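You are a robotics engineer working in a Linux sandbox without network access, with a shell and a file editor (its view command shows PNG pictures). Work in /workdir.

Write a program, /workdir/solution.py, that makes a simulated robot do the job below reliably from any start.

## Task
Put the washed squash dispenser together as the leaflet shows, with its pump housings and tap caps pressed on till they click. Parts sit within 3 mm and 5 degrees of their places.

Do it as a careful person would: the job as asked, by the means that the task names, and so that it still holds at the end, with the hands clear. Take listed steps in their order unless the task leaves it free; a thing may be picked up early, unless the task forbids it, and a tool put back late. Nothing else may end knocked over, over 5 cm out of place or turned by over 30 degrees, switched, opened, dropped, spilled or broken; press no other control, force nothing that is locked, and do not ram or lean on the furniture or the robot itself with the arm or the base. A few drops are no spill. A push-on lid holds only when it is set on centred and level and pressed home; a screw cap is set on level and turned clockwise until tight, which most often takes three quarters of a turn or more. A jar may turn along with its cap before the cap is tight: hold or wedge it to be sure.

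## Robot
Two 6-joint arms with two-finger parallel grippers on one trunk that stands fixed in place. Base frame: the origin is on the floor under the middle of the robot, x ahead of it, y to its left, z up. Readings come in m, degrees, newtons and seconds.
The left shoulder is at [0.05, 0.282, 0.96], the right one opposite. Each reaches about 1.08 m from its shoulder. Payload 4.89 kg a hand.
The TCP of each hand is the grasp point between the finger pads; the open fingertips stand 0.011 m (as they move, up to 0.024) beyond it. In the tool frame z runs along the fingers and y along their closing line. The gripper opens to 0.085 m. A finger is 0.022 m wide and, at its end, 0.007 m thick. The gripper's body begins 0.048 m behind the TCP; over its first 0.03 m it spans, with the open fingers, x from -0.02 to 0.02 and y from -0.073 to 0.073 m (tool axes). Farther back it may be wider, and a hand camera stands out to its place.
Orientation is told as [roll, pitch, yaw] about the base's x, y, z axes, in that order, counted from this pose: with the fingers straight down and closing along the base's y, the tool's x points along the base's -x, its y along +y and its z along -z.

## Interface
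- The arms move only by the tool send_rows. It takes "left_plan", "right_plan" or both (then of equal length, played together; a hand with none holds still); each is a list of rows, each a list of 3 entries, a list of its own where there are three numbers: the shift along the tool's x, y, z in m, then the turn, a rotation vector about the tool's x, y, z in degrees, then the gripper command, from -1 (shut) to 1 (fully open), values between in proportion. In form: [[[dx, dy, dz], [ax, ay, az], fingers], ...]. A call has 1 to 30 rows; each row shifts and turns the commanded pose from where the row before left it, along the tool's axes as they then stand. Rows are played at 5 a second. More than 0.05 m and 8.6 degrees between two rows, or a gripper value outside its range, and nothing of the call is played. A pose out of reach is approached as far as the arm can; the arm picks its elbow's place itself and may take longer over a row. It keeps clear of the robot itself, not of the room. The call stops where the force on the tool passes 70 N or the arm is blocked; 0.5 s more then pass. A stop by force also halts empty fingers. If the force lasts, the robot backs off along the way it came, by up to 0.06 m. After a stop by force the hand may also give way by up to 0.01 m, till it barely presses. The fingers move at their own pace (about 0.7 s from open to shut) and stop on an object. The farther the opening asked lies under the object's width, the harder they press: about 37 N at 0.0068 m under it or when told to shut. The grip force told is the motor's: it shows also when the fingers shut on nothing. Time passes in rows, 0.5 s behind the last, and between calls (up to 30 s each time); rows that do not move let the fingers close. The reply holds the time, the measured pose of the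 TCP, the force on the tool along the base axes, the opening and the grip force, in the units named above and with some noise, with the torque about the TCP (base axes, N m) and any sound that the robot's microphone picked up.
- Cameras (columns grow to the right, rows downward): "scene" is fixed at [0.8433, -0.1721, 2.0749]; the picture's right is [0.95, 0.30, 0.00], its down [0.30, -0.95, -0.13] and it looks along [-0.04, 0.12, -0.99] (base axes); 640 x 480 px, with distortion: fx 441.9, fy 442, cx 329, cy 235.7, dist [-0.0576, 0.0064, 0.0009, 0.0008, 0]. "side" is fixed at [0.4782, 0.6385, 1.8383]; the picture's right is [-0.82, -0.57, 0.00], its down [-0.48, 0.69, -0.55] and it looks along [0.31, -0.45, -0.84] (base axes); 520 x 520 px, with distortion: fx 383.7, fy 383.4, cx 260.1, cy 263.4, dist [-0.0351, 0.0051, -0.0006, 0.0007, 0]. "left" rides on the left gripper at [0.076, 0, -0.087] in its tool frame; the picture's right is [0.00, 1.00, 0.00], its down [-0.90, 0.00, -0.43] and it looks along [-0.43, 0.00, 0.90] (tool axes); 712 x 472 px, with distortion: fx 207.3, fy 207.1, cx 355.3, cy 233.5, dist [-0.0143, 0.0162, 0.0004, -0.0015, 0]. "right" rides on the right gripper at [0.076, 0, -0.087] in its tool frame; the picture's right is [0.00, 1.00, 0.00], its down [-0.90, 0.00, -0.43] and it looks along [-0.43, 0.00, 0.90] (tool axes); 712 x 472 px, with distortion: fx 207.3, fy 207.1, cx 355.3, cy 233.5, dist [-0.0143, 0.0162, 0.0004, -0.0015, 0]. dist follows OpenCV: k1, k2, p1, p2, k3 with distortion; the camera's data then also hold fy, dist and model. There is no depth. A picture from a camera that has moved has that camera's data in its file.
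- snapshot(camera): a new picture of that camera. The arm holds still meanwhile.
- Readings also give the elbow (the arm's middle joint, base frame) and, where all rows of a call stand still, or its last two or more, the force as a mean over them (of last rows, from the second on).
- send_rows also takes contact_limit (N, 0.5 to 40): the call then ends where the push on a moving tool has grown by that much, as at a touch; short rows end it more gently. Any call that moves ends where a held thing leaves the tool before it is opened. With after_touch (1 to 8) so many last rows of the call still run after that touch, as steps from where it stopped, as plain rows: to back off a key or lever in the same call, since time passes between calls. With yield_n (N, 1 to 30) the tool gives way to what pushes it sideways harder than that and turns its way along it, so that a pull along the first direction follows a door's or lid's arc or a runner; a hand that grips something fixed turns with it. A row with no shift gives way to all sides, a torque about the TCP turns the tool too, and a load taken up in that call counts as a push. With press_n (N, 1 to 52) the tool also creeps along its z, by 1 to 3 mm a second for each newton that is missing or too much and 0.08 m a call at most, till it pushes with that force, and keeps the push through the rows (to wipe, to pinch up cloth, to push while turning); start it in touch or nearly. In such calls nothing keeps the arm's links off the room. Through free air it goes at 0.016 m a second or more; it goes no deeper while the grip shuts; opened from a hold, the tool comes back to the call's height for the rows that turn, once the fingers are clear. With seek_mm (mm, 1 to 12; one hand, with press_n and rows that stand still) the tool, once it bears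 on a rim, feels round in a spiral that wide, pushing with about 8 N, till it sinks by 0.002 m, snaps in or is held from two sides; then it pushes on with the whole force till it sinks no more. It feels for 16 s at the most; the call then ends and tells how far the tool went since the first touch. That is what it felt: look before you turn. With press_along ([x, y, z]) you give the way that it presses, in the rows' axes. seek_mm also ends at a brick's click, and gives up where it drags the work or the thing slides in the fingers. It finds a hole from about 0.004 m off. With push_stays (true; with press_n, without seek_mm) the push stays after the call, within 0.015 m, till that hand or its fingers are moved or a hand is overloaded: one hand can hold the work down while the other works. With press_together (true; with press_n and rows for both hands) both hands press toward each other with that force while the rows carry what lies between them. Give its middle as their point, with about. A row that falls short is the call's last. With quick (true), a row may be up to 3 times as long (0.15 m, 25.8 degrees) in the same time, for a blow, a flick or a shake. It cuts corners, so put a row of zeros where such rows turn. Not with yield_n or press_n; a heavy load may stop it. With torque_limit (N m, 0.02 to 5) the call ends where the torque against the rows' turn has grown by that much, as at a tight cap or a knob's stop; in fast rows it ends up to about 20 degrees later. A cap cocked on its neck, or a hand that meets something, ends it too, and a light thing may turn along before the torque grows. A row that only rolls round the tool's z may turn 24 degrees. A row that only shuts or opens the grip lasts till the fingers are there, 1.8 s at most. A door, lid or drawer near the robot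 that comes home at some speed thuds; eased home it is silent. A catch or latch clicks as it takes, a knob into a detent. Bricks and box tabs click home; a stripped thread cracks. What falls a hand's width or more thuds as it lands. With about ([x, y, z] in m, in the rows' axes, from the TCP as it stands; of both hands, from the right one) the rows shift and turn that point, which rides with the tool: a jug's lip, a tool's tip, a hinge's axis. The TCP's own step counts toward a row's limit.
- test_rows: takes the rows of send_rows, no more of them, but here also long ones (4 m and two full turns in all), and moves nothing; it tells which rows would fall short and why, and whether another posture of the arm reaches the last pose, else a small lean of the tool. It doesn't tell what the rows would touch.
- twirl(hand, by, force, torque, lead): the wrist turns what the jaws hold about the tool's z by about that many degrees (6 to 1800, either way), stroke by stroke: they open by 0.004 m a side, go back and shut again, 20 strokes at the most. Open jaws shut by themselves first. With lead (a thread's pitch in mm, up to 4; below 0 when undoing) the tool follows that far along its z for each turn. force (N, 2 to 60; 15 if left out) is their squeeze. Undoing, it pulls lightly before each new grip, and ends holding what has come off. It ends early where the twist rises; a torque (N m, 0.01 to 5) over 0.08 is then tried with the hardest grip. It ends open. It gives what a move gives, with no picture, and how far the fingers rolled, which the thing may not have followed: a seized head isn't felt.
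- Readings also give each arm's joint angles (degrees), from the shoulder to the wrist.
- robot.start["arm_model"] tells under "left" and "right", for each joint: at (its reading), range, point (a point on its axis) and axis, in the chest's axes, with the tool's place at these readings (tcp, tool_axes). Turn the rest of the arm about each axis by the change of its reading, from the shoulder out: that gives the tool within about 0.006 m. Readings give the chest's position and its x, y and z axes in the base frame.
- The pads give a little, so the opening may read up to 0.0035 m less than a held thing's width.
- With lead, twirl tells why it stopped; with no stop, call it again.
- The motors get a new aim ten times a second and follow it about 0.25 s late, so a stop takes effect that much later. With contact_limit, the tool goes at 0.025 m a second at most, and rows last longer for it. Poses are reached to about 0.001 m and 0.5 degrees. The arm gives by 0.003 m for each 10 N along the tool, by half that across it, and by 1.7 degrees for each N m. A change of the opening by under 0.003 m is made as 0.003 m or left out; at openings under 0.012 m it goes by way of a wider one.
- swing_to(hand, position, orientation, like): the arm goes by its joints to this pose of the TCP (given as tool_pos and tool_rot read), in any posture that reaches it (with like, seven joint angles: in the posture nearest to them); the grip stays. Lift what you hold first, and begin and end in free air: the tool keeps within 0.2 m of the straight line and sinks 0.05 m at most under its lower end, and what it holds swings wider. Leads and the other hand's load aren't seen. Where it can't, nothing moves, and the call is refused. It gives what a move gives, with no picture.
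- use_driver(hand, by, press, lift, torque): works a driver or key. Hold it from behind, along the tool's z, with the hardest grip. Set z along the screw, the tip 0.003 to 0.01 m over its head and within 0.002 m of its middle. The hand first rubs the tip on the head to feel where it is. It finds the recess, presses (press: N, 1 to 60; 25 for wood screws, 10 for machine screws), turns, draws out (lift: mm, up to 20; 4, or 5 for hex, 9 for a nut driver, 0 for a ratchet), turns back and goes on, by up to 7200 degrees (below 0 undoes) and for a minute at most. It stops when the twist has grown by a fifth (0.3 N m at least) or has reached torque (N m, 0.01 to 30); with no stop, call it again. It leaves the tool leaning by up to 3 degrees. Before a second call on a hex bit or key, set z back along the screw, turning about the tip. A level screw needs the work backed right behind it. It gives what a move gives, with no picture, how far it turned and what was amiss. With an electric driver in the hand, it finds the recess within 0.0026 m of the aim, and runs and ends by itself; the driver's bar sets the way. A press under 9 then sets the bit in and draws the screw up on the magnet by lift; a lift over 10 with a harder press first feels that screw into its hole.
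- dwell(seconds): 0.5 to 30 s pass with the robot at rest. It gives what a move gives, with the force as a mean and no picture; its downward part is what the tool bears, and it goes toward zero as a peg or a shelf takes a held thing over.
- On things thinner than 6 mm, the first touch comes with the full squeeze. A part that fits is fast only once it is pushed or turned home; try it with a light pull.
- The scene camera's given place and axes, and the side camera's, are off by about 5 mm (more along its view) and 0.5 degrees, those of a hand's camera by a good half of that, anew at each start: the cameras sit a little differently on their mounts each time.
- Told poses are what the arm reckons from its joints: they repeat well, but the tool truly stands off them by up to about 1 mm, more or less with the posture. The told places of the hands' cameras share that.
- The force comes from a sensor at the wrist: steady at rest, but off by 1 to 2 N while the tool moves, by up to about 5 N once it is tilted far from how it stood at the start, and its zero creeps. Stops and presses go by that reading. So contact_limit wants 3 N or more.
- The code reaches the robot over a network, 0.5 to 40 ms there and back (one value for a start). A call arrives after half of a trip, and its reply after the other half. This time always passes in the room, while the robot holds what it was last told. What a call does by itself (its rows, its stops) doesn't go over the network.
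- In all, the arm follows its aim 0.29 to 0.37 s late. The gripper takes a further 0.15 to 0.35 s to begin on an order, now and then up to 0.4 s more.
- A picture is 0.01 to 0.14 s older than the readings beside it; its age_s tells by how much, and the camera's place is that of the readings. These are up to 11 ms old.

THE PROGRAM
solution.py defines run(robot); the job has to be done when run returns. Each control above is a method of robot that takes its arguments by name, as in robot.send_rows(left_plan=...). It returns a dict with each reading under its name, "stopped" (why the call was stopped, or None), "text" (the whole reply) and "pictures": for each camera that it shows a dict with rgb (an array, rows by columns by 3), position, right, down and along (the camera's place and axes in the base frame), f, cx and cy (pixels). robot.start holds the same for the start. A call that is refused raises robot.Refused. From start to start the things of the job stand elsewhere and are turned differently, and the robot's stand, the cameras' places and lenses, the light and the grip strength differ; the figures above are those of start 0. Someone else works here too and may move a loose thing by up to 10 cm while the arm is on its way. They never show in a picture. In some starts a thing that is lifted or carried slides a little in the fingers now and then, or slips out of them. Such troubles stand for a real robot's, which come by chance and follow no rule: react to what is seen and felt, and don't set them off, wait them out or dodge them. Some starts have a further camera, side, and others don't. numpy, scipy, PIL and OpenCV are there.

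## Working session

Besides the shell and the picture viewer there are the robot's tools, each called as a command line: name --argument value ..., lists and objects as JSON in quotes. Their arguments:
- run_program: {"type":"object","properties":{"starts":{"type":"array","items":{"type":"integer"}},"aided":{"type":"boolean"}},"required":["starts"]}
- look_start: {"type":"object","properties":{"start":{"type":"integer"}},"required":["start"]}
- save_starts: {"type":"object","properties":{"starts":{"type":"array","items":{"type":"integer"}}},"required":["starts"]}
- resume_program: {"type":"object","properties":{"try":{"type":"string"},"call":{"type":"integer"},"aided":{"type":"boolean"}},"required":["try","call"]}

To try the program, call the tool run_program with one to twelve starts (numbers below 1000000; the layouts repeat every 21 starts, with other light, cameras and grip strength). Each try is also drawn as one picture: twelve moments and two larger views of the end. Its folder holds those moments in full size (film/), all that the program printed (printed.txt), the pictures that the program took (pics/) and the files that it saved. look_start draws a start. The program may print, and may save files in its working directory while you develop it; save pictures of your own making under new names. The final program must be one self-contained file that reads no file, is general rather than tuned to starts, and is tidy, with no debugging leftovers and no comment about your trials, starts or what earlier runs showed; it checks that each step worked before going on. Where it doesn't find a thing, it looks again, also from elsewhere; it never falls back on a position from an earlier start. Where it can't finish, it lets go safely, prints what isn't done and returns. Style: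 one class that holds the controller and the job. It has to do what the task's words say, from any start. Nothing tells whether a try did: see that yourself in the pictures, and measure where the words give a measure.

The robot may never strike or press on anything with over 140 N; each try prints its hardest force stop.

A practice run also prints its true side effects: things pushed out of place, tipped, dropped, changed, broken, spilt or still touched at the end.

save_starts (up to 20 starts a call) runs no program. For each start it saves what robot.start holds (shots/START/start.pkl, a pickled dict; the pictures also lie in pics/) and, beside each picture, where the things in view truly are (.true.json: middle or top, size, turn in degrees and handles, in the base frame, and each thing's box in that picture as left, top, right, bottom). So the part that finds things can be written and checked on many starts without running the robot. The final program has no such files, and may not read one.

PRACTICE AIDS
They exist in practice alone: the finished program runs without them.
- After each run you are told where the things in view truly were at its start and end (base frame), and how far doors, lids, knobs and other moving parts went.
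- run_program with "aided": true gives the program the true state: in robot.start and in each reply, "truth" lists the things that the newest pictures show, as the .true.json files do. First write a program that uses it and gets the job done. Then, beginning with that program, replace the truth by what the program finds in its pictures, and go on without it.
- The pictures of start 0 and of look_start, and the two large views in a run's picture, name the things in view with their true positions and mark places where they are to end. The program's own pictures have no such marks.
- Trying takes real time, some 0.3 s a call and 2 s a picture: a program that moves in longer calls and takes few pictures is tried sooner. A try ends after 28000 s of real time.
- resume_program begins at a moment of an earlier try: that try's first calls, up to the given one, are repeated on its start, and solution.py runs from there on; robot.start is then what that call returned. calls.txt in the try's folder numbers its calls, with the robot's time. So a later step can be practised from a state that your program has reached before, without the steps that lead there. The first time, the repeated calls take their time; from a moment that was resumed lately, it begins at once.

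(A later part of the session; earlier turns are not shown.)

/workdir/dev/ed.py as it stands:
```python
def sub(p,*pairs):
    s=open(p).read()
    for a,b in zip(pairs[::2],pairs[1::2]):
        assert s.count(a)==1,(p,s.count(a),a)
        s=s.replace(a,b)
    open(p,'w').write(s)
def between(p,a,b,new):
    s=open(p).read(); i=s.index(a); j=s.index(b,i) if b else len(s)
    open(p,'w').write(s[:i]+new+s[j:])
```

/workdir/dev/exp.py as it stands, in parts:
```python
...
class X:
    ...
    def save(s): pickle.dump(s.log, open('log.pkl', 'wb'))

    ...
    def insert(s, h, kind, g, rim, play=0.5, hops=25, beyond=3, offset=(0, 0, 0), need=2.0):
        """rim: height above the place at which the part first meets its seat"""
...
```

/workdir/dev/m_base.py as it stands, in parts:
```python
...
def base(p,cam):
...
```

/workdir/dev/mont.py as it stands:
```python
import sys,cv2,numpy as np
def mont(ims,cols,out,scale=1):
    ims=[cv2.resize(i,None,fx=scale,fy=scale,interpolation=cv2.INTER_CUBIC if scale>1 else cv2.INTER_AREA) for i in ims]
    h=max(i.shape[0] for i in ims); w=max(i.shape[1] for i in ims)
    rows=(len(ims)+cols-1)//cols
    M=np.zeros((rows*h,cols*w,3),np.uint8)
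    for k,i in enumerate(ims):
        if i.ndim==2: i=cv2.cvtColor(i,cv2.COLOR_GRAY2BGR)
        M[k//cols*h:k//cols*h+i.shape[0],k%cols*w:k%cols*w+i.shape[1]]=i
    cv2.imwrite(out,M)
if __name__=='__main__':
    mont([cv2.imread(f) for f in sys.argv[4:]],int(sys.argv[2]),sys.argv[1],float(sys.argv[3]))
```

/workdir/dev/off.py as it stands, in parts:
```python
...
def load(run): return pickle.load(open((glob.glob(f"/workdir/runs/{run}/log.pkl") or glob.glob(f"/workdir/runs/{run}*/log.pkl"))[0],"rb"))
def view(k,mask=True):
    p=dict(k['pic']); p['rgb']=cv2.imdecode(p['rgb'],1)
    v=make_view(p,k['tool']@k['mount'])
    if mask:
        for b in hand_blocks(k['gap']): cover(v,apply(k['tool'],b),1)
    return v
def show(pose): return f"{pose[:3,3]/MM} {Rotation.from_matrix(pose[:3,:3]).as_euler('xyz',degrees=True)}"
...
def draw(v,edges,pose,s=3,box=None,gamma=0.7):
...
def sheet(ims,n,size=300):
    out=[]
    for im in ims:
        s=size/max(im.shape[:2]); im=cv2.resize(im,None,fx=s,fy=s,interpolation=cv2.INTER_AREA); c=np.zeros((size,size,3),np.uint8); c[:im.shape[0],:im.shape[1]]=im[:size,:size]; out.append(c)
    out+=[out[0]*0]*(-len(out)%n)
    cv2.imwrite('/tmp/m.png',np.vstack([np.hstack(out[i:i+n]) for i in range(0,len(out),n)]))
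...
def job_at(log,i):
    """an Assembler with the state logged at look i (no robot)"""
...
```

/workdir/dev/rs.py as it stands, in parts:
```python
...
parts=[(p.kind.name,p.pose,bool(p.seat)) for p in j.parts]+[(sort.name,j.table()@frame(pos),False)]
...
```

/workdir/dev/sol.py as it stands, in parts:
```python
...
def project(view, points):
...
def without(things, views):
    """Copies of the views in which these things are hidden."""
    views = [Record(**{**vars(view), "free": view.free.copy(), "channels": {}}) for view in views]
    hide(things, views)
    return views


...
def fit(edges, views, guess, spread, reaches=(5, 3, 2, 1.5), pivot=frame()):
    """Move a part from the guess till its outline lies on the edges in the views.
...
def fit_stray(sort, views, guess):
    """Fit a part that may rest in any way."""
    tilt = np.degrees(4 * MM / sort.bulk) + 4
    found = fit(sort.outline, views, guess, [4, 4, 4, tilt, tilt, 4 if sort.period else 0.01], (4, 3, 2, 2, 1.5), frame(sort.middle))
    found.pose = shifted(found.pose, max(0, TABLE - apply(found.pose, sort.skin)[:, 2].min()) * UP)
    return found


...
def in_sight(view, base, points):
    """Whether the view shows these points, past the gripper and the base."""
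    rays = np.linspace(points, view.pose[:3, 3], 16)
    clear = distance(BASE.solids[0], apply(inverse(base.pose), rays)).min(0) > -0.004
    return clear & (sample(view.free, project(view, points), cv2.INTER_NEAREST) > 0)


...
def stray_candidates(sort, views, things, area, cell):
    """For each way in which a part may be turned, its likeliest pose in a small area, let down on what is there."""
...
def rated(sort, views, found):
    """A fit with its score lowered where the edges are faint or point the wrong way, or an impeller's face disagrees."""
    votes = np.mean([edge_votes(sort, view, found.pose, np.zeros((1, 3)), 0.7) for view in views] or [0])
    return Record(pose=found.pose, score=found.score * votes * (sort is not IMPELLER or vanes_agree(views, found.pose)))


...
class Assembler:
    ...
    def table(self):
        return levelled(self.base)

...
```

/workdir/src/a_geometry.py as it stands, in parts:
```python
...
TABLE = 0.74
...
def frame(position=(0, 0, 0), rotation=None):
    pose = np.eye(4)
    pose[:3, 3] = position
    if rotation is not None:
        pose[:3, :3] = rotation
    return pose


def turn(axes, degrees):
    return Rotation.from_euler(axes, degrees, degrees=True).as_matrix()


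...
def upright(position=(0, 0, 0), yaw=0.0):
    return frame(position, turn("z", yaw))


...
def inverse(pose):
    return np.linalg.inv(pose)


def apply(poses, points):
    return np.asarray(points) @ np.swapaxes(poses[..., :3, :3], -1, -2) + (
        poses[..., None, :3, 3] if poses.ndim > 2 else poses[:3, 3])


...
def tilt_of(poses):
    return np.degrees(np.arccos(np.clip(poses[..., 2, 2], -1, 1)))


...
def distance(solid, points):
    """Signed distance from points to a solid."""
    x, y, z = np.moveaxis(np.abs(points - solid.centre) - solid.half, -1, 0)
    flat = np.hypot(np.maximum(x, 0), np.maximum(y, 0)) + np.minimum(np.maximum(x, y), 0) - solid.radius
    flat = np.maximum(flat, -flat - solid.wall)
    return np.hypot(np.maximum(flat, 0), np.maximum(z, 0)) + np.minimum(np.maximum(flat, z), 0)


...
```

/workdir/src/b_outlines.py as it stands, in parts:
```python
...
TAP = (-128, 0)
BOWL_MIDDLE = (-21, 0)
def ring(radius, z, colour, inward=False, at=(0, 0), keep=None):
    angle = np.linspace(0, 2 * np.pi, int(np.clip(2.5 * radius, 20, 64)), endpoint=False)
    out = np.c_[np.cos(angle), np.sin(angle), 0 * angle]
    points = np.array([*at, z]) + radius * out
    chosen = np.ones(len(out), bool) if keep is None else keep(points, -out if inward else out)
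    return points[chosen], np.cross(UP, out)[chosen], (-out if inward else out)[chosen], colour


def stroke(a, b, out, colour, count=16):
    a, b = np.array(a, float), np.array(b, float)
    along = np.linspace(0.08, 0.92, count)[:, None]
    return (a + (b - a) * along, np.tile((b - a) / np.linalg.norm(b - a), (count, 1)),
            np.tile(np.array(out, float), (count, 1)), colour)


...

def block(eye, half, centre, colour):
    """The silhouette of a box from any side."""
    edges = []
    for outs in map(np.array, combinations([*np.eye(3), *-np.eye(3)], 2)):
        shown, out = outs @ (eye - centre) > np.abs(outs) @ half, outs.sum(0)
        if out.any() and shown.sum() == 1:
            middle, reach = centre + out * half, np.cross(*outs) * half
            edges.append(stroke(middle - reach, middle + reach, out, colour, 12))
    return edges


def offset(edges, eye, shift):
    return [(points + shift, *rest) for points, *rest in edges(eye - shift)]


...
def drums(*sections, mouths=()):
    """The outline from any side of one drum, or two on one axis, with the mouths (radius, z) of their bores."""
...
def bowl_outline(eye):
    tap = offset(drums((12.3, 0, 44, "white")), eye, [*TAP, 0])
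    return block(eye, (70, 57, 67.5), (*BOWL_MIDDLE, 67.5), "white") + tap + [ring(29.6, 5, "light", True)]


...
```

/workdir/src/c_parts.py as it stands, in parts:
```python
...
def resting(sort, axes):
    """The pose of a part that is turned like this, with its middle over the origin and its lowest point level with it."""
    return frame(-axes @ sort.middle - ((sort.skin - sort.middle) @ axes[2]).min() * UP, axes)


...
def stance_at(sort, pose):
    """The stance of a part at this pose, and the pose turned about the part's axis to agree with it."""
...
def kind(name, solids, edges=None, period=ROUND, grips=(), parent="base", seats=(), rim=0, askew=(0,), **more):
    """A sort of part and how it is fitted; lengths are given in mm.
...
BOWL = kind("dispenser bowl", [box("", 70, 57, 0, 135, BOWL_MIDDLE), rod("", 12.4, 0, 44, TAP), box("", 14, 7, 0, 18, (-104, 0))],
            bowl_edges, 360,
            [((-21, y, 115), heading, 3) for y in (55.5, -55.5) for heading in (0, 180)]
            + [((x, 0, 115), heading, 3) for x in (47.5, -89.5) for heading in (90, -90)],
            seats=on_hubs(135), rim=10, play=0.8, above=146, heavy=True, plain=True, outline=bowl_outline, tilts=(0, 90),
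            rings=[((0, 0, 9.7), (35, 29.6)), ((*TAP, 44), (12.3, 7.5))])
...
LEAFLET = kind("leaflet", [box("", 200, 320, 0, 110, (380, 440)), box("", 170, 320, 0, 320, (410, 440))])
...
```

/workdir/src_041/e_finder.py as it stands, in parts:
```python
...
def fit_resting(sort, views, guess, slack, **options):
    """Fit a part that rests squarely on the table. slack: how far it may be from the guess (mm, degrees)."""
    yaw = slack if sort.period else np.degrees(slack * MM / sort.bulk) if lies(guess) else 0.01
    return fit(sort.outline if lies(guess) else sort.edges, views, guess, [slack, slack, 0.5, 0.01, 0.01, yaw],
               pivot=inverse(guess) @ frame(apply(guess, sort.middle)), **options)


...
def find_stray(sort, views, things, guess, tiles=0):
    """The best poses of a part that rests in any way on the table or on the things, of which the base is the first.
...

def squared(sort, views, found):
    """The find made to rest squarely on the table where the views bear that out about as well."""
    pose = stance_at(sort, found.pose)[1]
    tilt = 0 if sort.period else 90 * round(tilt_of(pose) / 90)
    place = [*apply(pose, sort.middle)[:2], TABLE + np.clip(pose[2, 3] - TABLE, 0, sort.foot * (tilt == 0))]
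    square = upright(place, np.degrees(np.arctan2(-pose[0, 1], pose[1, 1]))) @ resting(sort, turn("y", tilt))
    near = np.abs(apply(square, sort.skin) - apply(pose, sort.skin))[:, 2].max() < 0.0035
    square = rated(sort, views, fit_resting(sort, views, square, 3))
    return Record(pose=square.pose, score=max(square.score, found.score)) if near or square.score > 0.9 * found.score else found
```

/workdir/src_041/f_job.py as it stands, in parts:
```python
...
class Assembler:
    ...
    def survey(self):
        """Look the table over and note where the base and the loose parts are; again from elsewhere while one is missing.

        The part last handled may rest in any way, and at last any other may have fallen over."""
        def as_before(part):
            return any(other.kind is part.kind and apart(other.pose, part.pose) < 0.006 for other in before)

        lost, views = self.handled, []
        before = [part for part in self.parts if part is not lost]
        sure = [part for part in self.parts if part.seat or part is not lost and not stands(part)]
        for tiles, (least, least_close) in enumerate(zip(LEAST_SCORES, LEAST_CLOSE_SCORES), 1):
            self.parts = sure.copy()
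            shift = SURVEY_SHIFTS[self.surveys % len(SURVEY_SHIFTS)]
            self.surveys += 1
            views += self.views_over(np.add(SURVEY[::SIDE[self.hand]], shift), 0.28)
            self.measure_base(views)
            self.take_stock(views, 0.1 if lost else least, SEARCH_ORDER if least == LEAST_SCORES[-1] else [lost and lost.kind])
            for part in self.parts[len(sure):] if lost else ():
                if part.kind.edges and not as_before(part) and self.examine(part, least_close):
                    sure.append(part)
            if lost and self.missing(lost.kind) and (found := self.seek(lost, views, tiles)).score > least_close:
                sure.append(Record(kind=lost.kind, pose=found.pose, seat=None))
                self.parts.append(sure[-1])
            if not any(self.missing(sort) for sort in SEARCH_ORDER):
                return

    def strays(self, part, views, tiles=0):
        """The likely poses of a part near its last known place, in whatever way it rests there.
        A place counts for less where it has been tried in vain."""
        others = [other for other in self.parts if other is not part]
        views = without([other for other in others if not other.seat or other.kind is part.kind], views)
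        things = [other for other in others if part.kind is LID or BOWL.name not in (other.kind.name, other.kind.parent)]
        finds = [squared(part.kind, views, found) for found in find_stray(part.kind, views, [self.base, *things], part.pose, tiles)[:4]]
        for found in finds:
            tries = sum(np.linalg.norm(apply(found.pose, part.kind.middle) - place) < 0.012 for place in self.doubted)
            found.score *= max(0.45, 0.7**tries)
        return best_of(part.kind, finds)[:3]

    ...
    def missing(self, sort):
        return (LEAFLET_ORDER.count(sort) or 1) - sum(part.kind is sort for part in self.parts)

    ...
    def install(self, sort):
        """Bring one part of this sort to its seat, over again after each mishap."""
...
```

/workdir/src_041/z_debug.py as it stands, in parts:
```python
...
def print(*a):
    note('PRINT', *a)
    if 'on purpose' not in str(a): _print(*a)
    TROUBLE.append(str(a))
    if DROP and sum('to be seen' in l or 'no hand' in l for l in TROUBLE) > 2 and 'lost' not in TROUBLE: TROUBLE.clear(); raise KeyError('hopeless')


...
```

View /tmp/m.png

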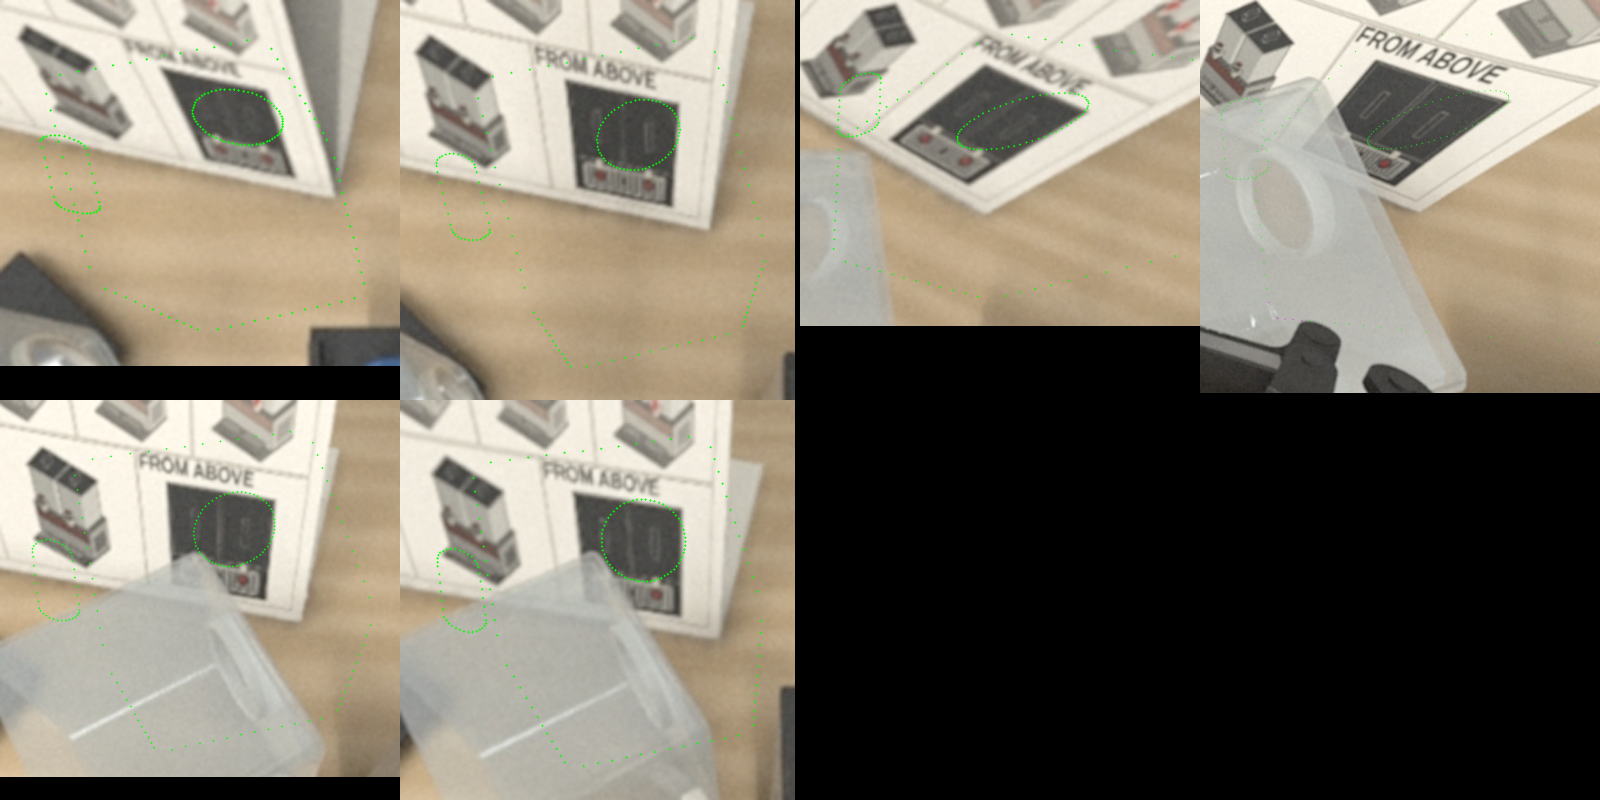

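```bash
cd /workdir && cat > /tmp/b.py <<'E'
import sys; sys.path.insert(0,'dev')
from off import *
log=load('040_start98')
ims=[]
for i in (103,104,105,106,107,108,109,113,116,117,118,119):
    im=view(log[i]).rgb[...,::-1].copy(); cv2.putText(im,f'{i}',(5,30),0,1,(0,255,255),2); ims.append(cv2.resize(im,(534,354)))
cv2.imwrite('/tmp/m.png',np.vstack([np.hstack(ims[i:i+3]) for i in range(0,12,3)]))
E
python3 /tmp/b.py
```

```text
(no output)
```

View /tmp/m.png

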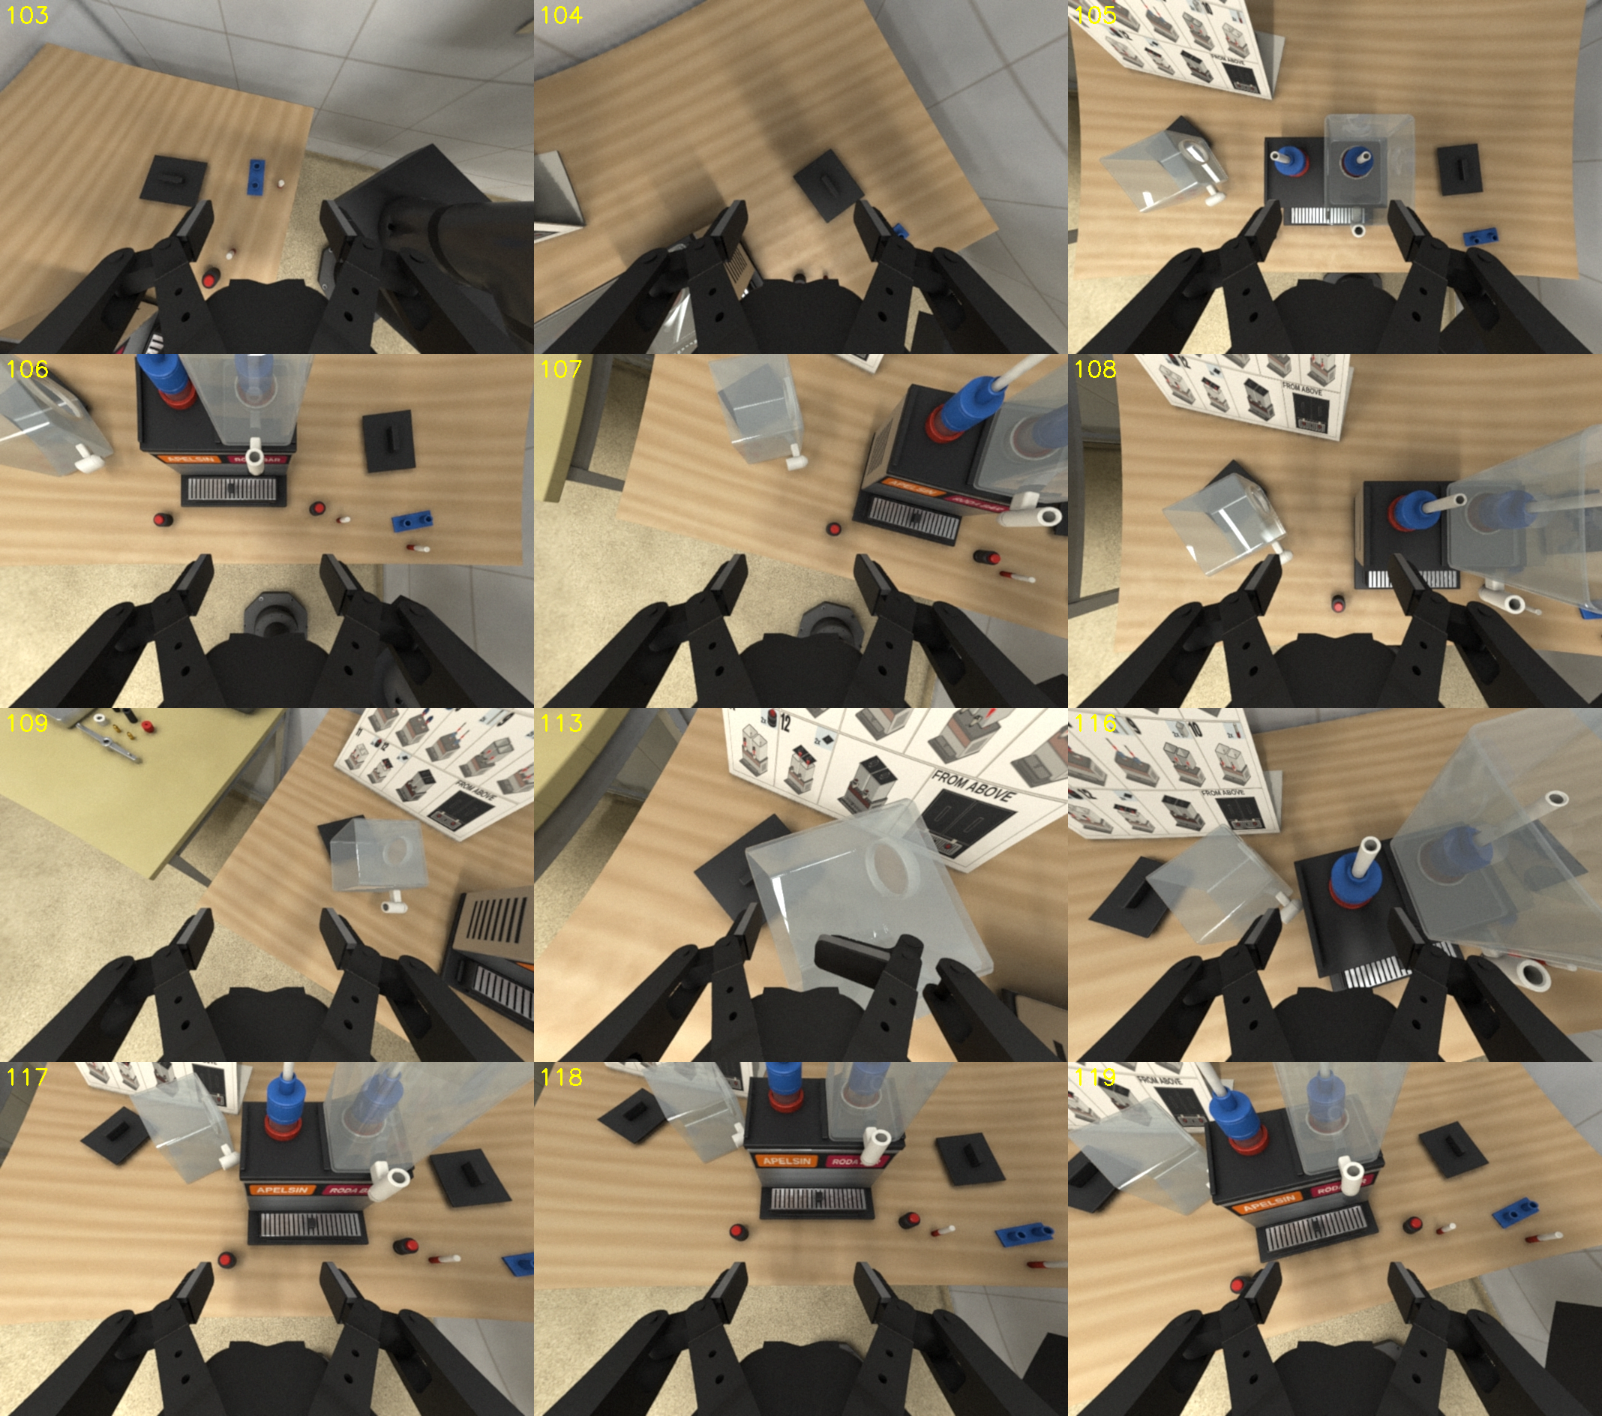

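```bash
cd /workdir && cat > /tmp/a.py <<'E'
import sys,warnings; sys.path.insert(0,'dev'); warnings.simplefilter('ignore')
from off import *
log=load('040_start98')
j=job_at(log,112)
print([(i,k['tag'].split('/')[2]) for i,k in enumerate(log) if 119<i<140])
ims=[]
for ids,at in ((range(103,110),(0.05,0.36)),(range(121,129),(0.05,0.26))):
    raw=[view(log[i]) for i in ids]
    views=without([Record(kind=LEAFLET,pose=j.base.pose)]+[p for p in j.parts if p.kind is BOWL],raw)
    area=Record(pose=j.table()@frame([*at,0]),half=(0.14,0.14))
    t=time.time()
    c=sorted(stray_candidates(BOWL,views,[j.base],area,0.01),key=lambda e:-e.score)[:10]
    print(time.time()-t)
    fs=[]
    for f in c:
        showing=[v for v in views if in_sight(v,j.base,apply(f.pose,[BOWL.middle]))]
        g=fit_stray(BOWL,showing,f.pose); r=rated(BOWL,showing,g); fs.append(r)
        print(round(f.score,2),show(inverse(j.table())@f.pose),len(showing),round(g.score,2),round(r.score,2),show(inverse(j.table())@g.pose))
    r=max(fs,key=lambda f:f.score)
    ims+=[draw(v,bowl_outline,r.pose) for v in views if (np.abs(project(v,apply(r.pose,[BOWL.middle]))[0]-[356,236])<[356,236]).all()][:4]
sheet(ims,4,400)
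E
OMP_NUM_THREADS=1 python3 /tmp/a.py
```

```text
[(120, 'close_look'), (121, 'close_look'), (122, 'close_look'), (123, 'close_look'), (124, 'close_look'), (125, 'close_look'), (126, 'survey'), (127, 'survey'), (128, 'survey'), (129, 'survey'), (130, 'survey'), (131, 'survey'), (132, 'survey'), (133, 'survey'), (134, 'close_look'), (135, 'close_look'), (136, 'close_look'), (137, 'close_look'), (138, 'close_look'), (139, 'close_look')]
9.522564888000488
0.24 [ 20.6 406.1   0. ] [  0.    0.  -10.8] 5 0.11 0.02 [ 19.9 414.2   6.5] [ 6.   0.6 -7.1]
0.24 [131.  429.4   0. ] [ 0.   0.  -1.6] 2 0.22 0.05 [124.5 429.4   6.9] [-0.9  7.1  1.4]
0.24 [ 36.7 443.1  57. ] [-90.    0.  121.4] 5 0.15 0.03 [ 34.3 440.5  57.8] [-88.    0.4 121.3]
0.23 [131. 430.   0.] [-0.  0.  0.] 2 0.22 0.05 [124.5 429.2   7.3] [-1.3  7.1  1.5]
0.23 [ 44.6 424.9  57. ] [-90.   -0.  112.2] 5 0.14 0.02 [ 46.9 426.9  59.9] [-87.1   3.7 111.5]
0.22 [ 28.6 360.4  57. ] [-90.    0.   38.7] 5 0.15 0.03 [ 28.5 359.4  61.6] [-89.   -2.9  39.9]
0.22 [-142.4  483.2   57. ] [90.   0.  79.2] 4 0.04 0.01 [-145.2  480.5   57.9] [88.5  1.1 80.2]
0.22 [-70.7 311.    0. ] [ 0.   0.  91.9] 5 0.08 0.01 [-69.5 308.9   3.6] [-0.6  3.4 89.7]
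0.22 [ -7.3 440.8   0. ] [ 0.   0.  82.7] 5 0.13 0.02 [ -4.1 442.6   1.6] [-1.   0.8 80.1]
0.22 [136.8 432.6   0. ] [ 0.   0.  36.8] 2 0.21 0.04 [130.1 435.6   3.2] [ 2.2  1.3 40.1]
10.150038719177246
0.3 [121.5 211.6  57. ] [-90.    0.   29.5] 6 0.32 0.07 [122.9 213.8  66.8] [-92.9  -1.9  32.2]
0.29 [ 85.1 386.1  57. ] [90.   0.  -3.5] 4 0.08 0.01 [ 86.4 388.6  63.2] [92.6  0.3 -3.3]
0.28 [ 21.  229.4   0. ] [ 0.   0.  -1.6] 5 0.06 0.01 [ 19.  232.3   1.7] [ 0.6 -0.6 -1.7]
0.27 [ 21. 230.  -0.] [-0.  0.  0.] 5 0.06 0.01 [ 18.5 231.6   1.4] [-0.3  0.3 -0.7]
0.26 [ 19.9 210.1  57. ] [-90.   -0.  -62.4] 6 0.21 0.04 [ 23.2 207.   57. ] [-88.4   0.1 -60.5]
0.26 [ 21.5 212.4  -0. ] [  0.    0.  -56.7] 5 0.07 0.01 [ 21.7 213.6   3.1] [ -2.6   0.7 -54.7]
0.25 [ 29.1 272.    0. ] [  0.    0.  174.6] 6 0.11 0.01 [ 30.5 271.6   4.9] [ -2.3   0.5 173.1]
0.25 [138.6 267.2  57. ] [ 90.    0.  -58.6] 6 0.14 0.01 [139.7 268.7  57.5] [ 84.9   0.9 -59.7]
0.25 [ 84.2 389.3  57. ] [90.   0.   5.7] 4 0.08 0.01 [ 85.3 389.6  66.2] [93.7  0.7  4.7]
0.24 [ 15.9 209.6  49. ] [-36.8  90.    0. ] 6 0.15 0.02 [ 15.7 211.3  50.2] [-31.3  87.5   3.2]
```

View /tmp/m.png

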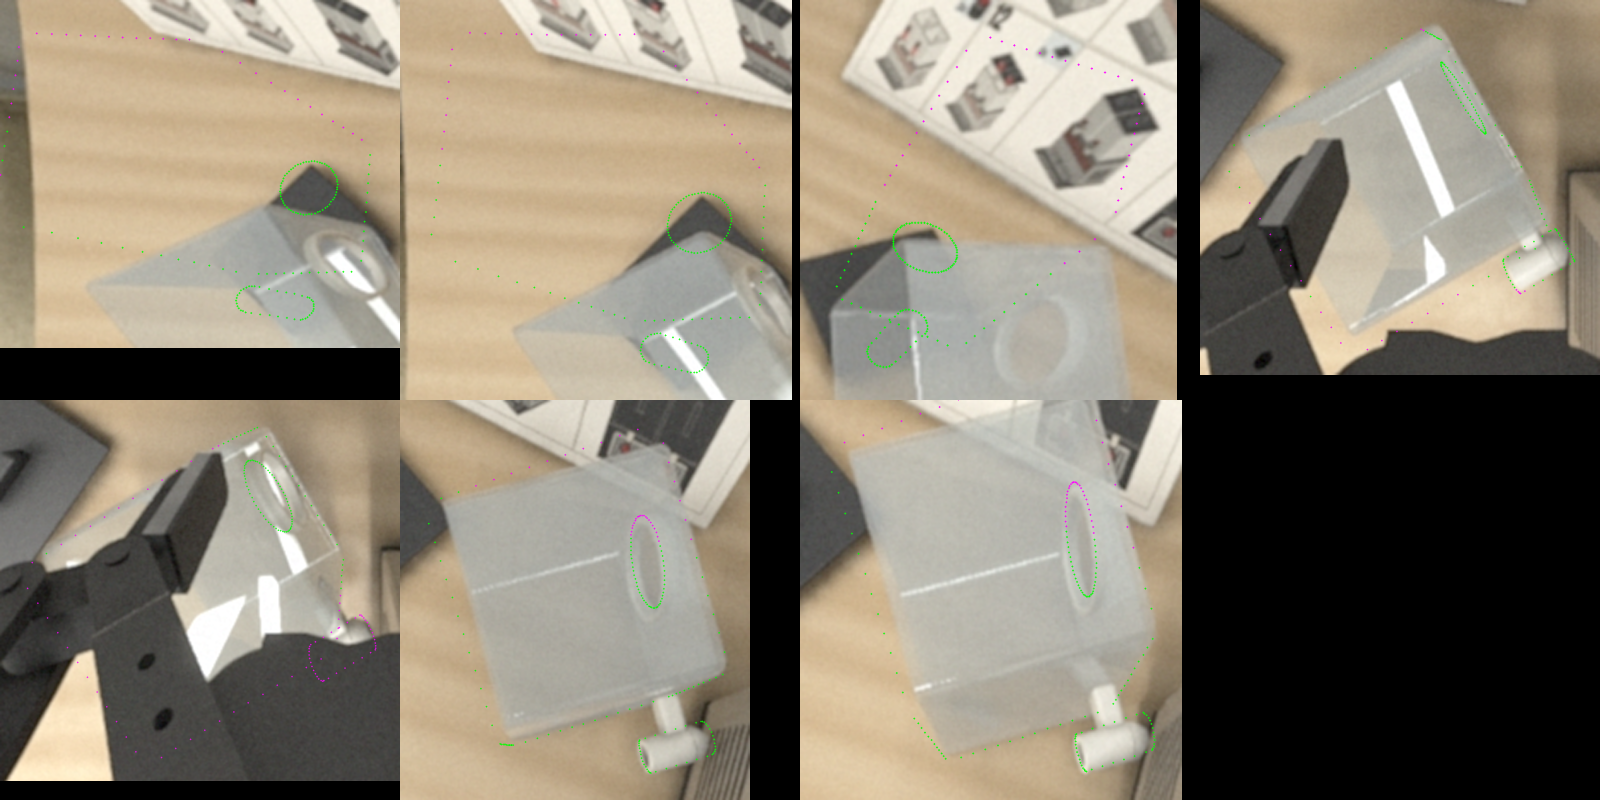

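```bash
cd /workdir && cat > /tmp/a.py <<'E'
import sys,warnings; sys.path.insert(0,'dev'); warnings.simplefilter('ignore')
from off import *
log=load('040_start98')
j=job_at(log,112)
raw=[view(log[i]) for i in range(113,140)]
pose=j.table()@frame([0.1229,0.2138,0.057],turn('xyz',[-90,0,30]))
raw=[v for v in raw if (np.abs(project(v,apply(pose,[BOWL.middle]))[0]-[356,200])<[300,170]).all() and np.linalg.norm(v.pose[:3,3]-pose[:3,3])<0.42]
f=fit(bowl_outline,raw,pose,[10,10,0.3,0.01,0.01,5],(14,10,7,5,3,2,1.5),pivot=inverse(pose)@frame(apply(pose,BOWL.middle)))
print(len(raw),f.score,show(inverse(j.table())@f.pose), rated(BOWL,raw,f).score)
np.save('/tmp/bp.npy',f.pose)
sheet([draw(v,bowl_outline,f.pose,s=3) for v in raw][:9],3,530)
E
OMP_NUM_THREADS=1 python3 /tmp/a.py
```

```text
16 0.28072289156626506 [125.1 208.6  56.1] [-90.   -0.   29.6] 0.07830901230703281
```

View /tmp/m.png

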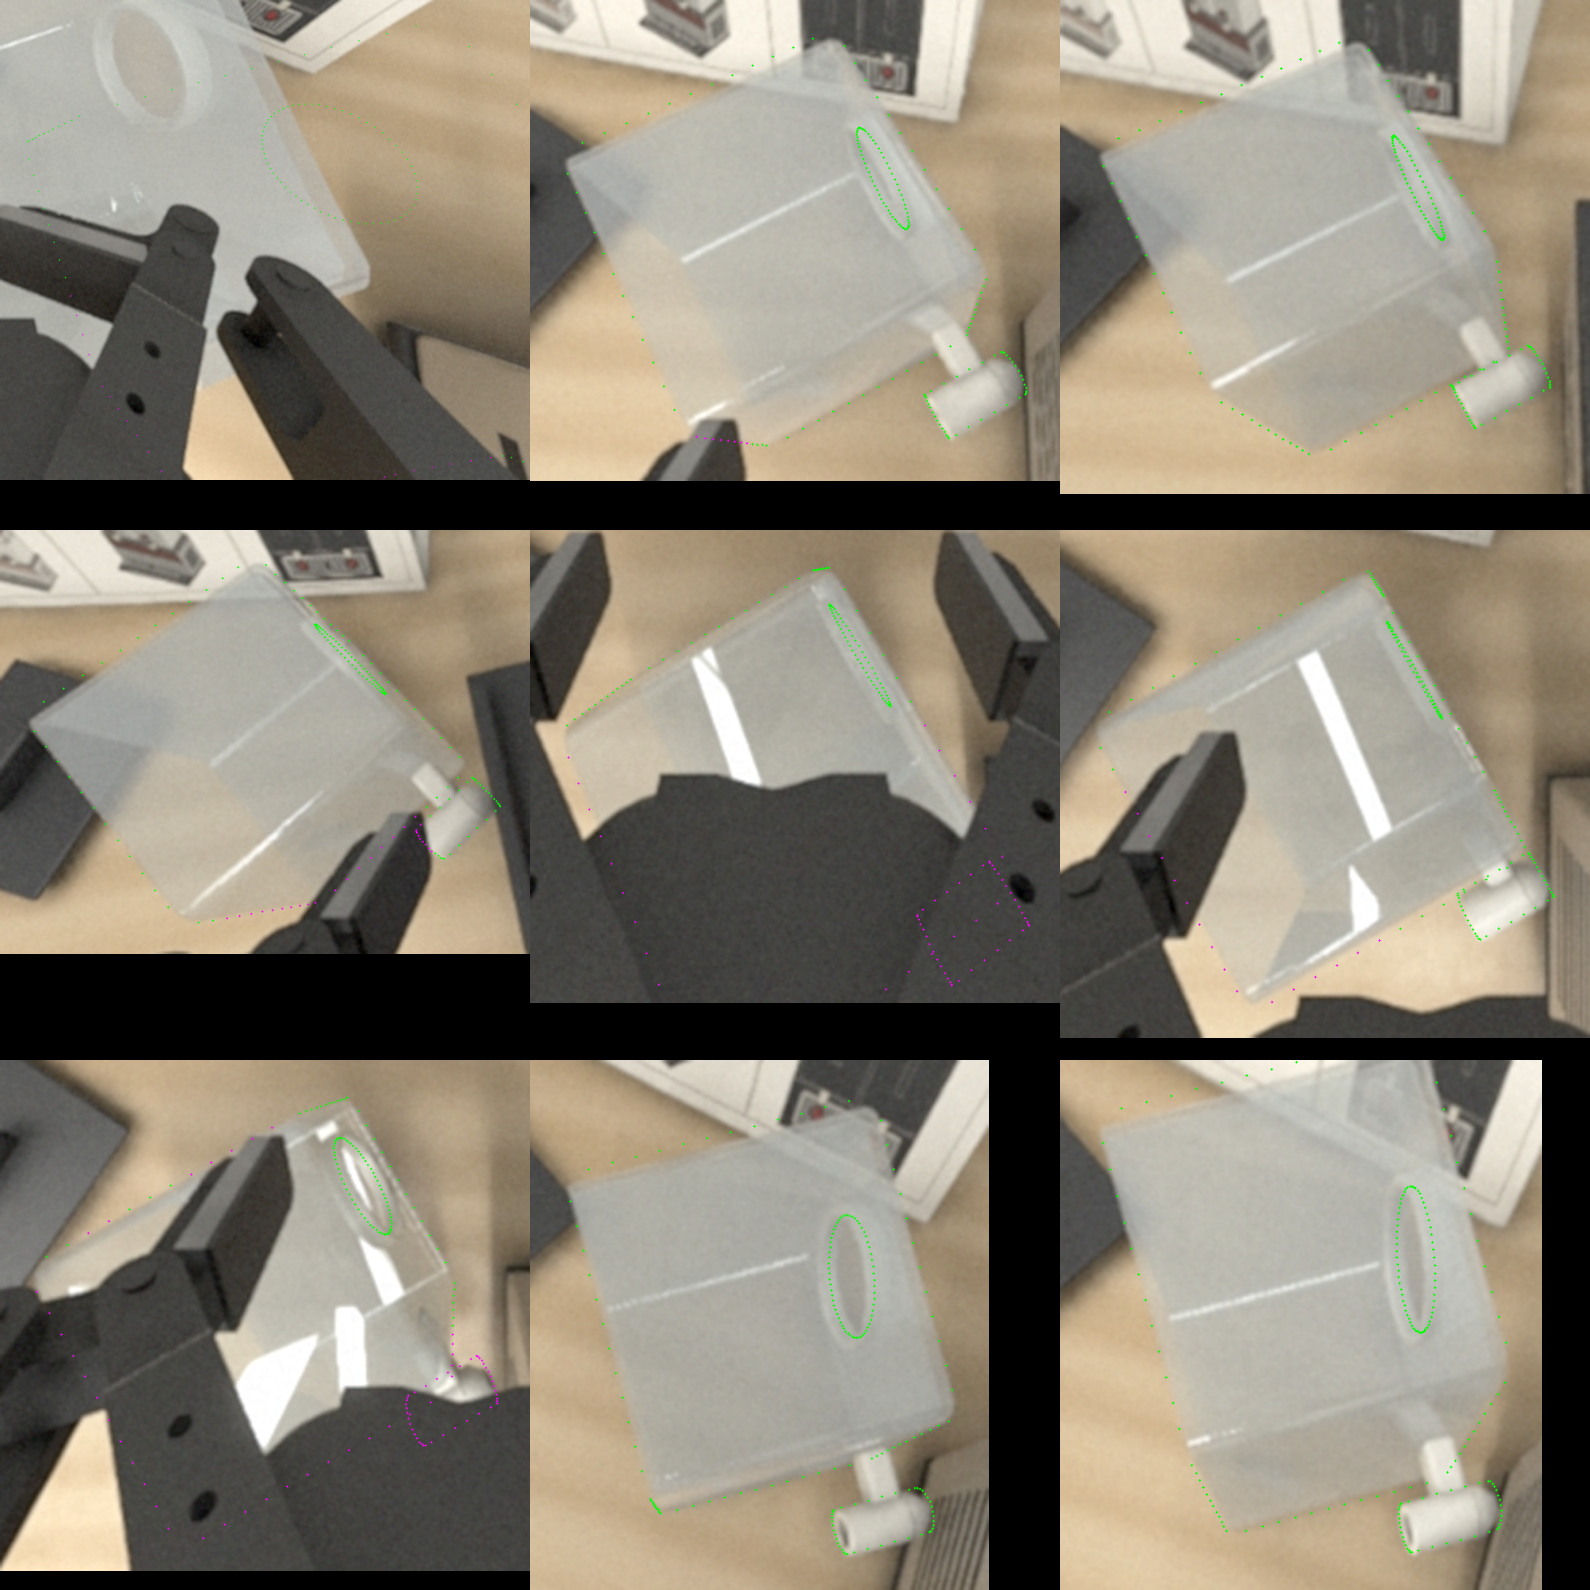

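```bash
cd /workdir && python3 - <<'E'
import sys; sys.path.insert(0,'dev')
from ed import *
sub('src/b_outlines.py','''def block(eye, half, centre, colour):
    """The silhouette of a box from any side."""''','''def block(eye, half, centre, rounding, colour):
    """The silhouette from any side of a box whose upright edges are rounded off by so much."""''',
"middle, reach = centre + out * half, np.cross(*outs) * half","middle, reach = centre + out * half - out * rounding * (not out[2]), np.cross(*outs) * half",
"edges.append(stroke(middle - reach, middle + reach, out, colour, 12))","edges.append(stroke(middle - reach, middle + reach, out, colour))",
'''    tap = offset(drums((12.3, 0, 44, "white")), eye, [*TAP, 0])
    return block(eye, (70, 57, 67.5), (*BOWL_MIDDLE, 67.5), "white") + tap + [ring(29.6, 5, "light", True)]''',
'''    return block(eye, (70, 57, 67.5), (*BOWL_MIDDLE, 67.5), 2.3, "steel") + offset(drums((12.3, 8, 44, "white")), eye, [*TAP, 0])''')
E
./build.sh; cat > /tmp/a.py <<'E'
import sys,warnings; sys.path.insert(0,'dev'); warnings.simplefilter('ignore')
from off import *
log=load('040_start98')
j=job_at(log,112)
ims=[]
for ids,at in ((range(103,110),(0.05,0.36)),(range(126,134),(0.05,0.26)),(range(114,117),(0.05,0.26))):
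    raw=[view(log[i]) for i in ids]
    views=without([Record(kind=LEAFLET,pose=j.base.pose)]+[p for p in j.parts if p.kind is BOWL],raw)
    area=Record(pose=j.table()@frame([*at,0]),half=(0.14,0.14))
    c=sorted(stray_candidates(BOWL,views,[j.base],area,0.01),key=lambda e:-e.score)[:12]
    fs=[]
    for f in c:
        showing=[v for v in views if in_sight(v,j.base,apply(f.pose,[BOWL.middle]))]
        g=fit_stray(BOWL,showing,f.pose); r=rated(BOWL,showing,g); r.text=f"{f.score:.2f} {show(inverse(j.table())@f.pose)} {len(showing)} {g.score:.2f} {r.score:.2f} {show(inverse(j.table())@g.pose)}"; fs.append(r)
    fs.sort(key=lambda f:-f.score)
    for r in fs[:4]: print(r.text)
    print(); r=fs[0]
    ims+=([draw(v,bowl_outline,r.pose) for v in views if (np.abs(project(v,apply(r.pose,[BOWL.middle]))[0]-[356,236])<[356,236]).all()]*2)[:4]
sheet(ims,4,330)
E
OMP_NUM_THREADS=1 python3 /tmp/a.py
```

```text
0.60 [ 41.5 341.6  57. ] [-90.    0.   29.5] 5 0.66 0.48 [ 37.4 334.6  65. ] [-88.3  -5.2  28.5]
0.53 [ 33.1 324.   57. ] [-90.   -0.   20.3] 5 0.66 0.48 [ 37.4 334.6  64.8] [-88.2  -5.1  28.5]
0.47 [-18.4 460.2  57. ] [90.   0.  24.1] 5 0.52 0.26 [-27.  453.4  69.9] [91.9 -5.6 28.6]
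0.49 [-29.5 458.   57. ] [90.   0.  33.3] 5 0.51 0.26 [-27.1 453.4  70.1] [91.9 -5.6 28.6]

0.47 [121.5 211.6  57. ] [-90.    0.   29.5] 5 0.70 0.39 [125.4 208.   57.1] [-89.8  -0.1  29.6]
0.38 [128.6 220.4  57. ] [-90.    0.   38.7] 5 0.69 0.39 [125.5 208.1  57.1] [-89.8  -0.1  29.6]
0.39 [123.1 194.   57. ] [-90.   -0.   20.3] 5 0.69 0.39 [125.5 208.   57.1] [-89.8  -0.1  29.6]
0.33 [ 84.9 190.9  57. ] [  90.     0.  -150.5] 5 0.81 0.30 [ 89.2 187.7  57.6] [  89.9    0.8 -150.4]

0.44 [121.5 211.6  57. ] [-90.    0.   29.5] 3 0.71 0.40 [126.  208.8  57.6] [-90.   -0.4  29.7]
0.38 [128.6 220.4  57. ] [-90.    0.   38.7] 3 0.70 0.39 [126.3 209.1  57. ] [-90.    0.   29.7]
0.39 [123.1 194.   57. ] [-90.   -0.   20.3] 3 0.48 0.25 [124.6 207.2  57.1] [-89.5   0.2  27.9]
0.33 [ 15.4 304.9  57. ] [ -90.    -0.  -146.7] 3 0.64 0.24 [ 22.9 305.3  57.1] [ -89.9   -0.1 -150.1]
```

View /tmp/m.png

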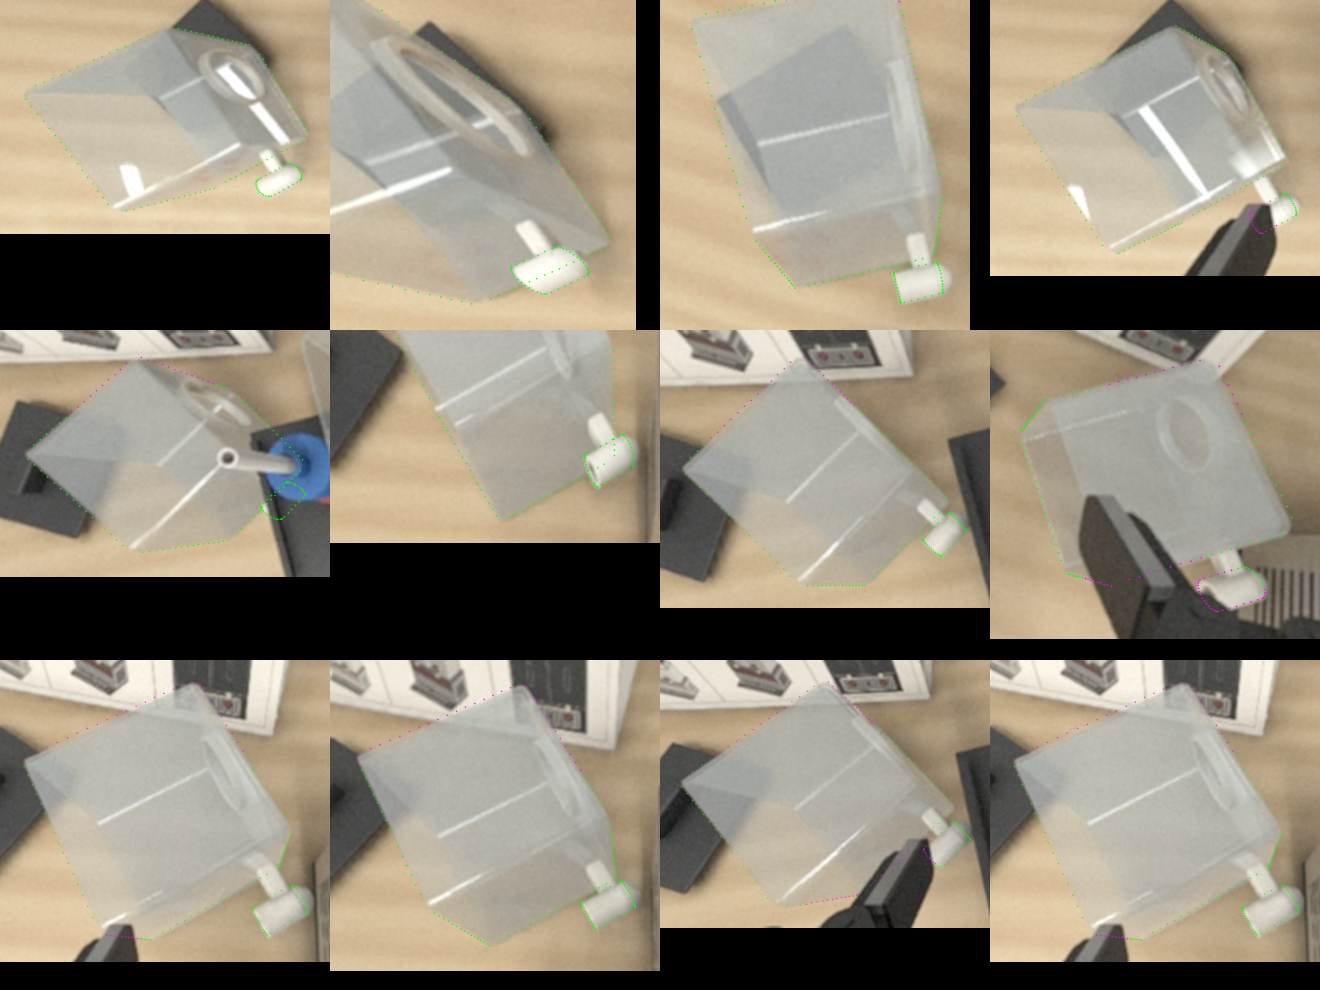

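```bash
cd /workdir && python3 - <<'E'
import sys; sys.path.insert(0,'dev')
from ed import *
sub('src/f_job.py','''            for part in self.parts[len(sure):] if lost else ():
''','''            if lost and lost.kind is BOWL and self.missing(BOWL):  # It is too tall to stay unknown while the hand goes low.
                self.parts.append(Record(kind=BOWL, pose=self.strays(lost, views, tiles + 1)[0].pose, seat=None))
            for part in self.parts[len(sure):] if lost else ():
''',
'''        finds = [squared(part.kind, views, found) for found in find_stray(part.kind, views, [self.base, *things], part.pose, tiles)[:4]]
''','''        finds = find_stray(part.kind, views, [self.base, *things], part.pose, tiles)[:4]
        finds = [squared(part.kind, views, [self.base, *others], found) for found in finds]
''')
between('src/e_finder.py','def squared(',None,'''def squared(sort, views, things, found):
    """The find made to rest squarely on the table where the views bear that out about as well,
    or where it nearly does and has none of the things to lean on."""
    pose = stance_at(sort, found.pose)[1]
    points, tilt = apply(pose, sort.skin), 0 if sort.period else 90 * round(tilt_of(pose) / 90)
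    place = [*apply(pose, sort.middle)[:2], TABLE + np.clip(pose[2, 3] - TABLE, 0, sort.foot * (tilt == 0))]
    square = upright(place, np.degrees(np.arctan2(-pose[0, 1], pose[1, 1]))) @ resting(sort, turn("y", tilt))
    alone = all(distance(solid, apply(inverse(thing.pose), points)).min() > 0.012 for thing in things for solid in thing.kind.solids)
    near = np.abs(apply(square, sort.skin) - points)[:, 2].max() < (0.012 if alone and sort.period else 0.0035)
    square = rated(sort, views, fit_resting(sort, views, square, 3))
    return Record(pose=square.pose, score=max(square.score, found.score)) if near or square.score > 0.9 * found.score else found
''')
E
cat > /tmp/lost.py <<'E'
def experiment(job):
    job.handled = [p for p in job.parts if p.kind is BOWL and not p.seat][0]
    job.survey()
    job.install(BOWL)
E
python3 - <<'E'
import pickle
log=pickle.load(open('/workdir/runs/040_start98/log.pkl','rb'))
print([(n,s) for n,p,s in log[103]['parts'] if not s or 'bowl' in n])
print([(n,s) for n,p,s in log[102]['parts'] if not s])
E
cat dev/rs.py | head -30
```

```text
[('dispenser bowl', True), ('bowl seal', True), ('bowl seal', True)]
[('dispenser bowl', False), ('bowl lid', False), ('bowl lid', False), ('rack', False), ('tap cap', False), ('tap cap', False), ('tap piston', False), ('tap piston', False)]
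"""rs.py RUN LOOK [n]: resume program for the survey after a drop logged at that look; installs n parts."""
import sys,pickle,base64,subprocess,re
subprocess.run('/workdir/build.sh',check=True)
sys.path.insert(0,'/workdir/dev')
from st import *
run,i=sys.argv[1],int(sys.argv[2]); n=int(sys.argv[3]) if len(sys.argv)>3 else 1
(_,log,look,sort,pos),=[e for e in events(run) if e[0]==run and e[2]==i]
j,_=setup(log,look,sort); k=log[i]
parts=[(p.kind.name,p.pose,bool(p.seat)) for p in j.parts]+[(sort.name,j.table()@frame(pos),False)]
state=dict(mounts=k['mounts'],hand=k['hand'],base=k['base'],parts=parts,load=None,call=k['call']-1)
open('/workdir/solution.py','a').write(f"""
import base64
STATE = pickle.loads(base64.b64decode({base64.b64encode(pickle.dumps(state))!r}))
def experiment(job):
    job.handled = job.parts[-1]
    job.survey()
    for sort in job.left_to_do()[:{n}]: job.install(sort)
""")
print(run,'call',k['call']-1,sort.name,pos/MM)
```

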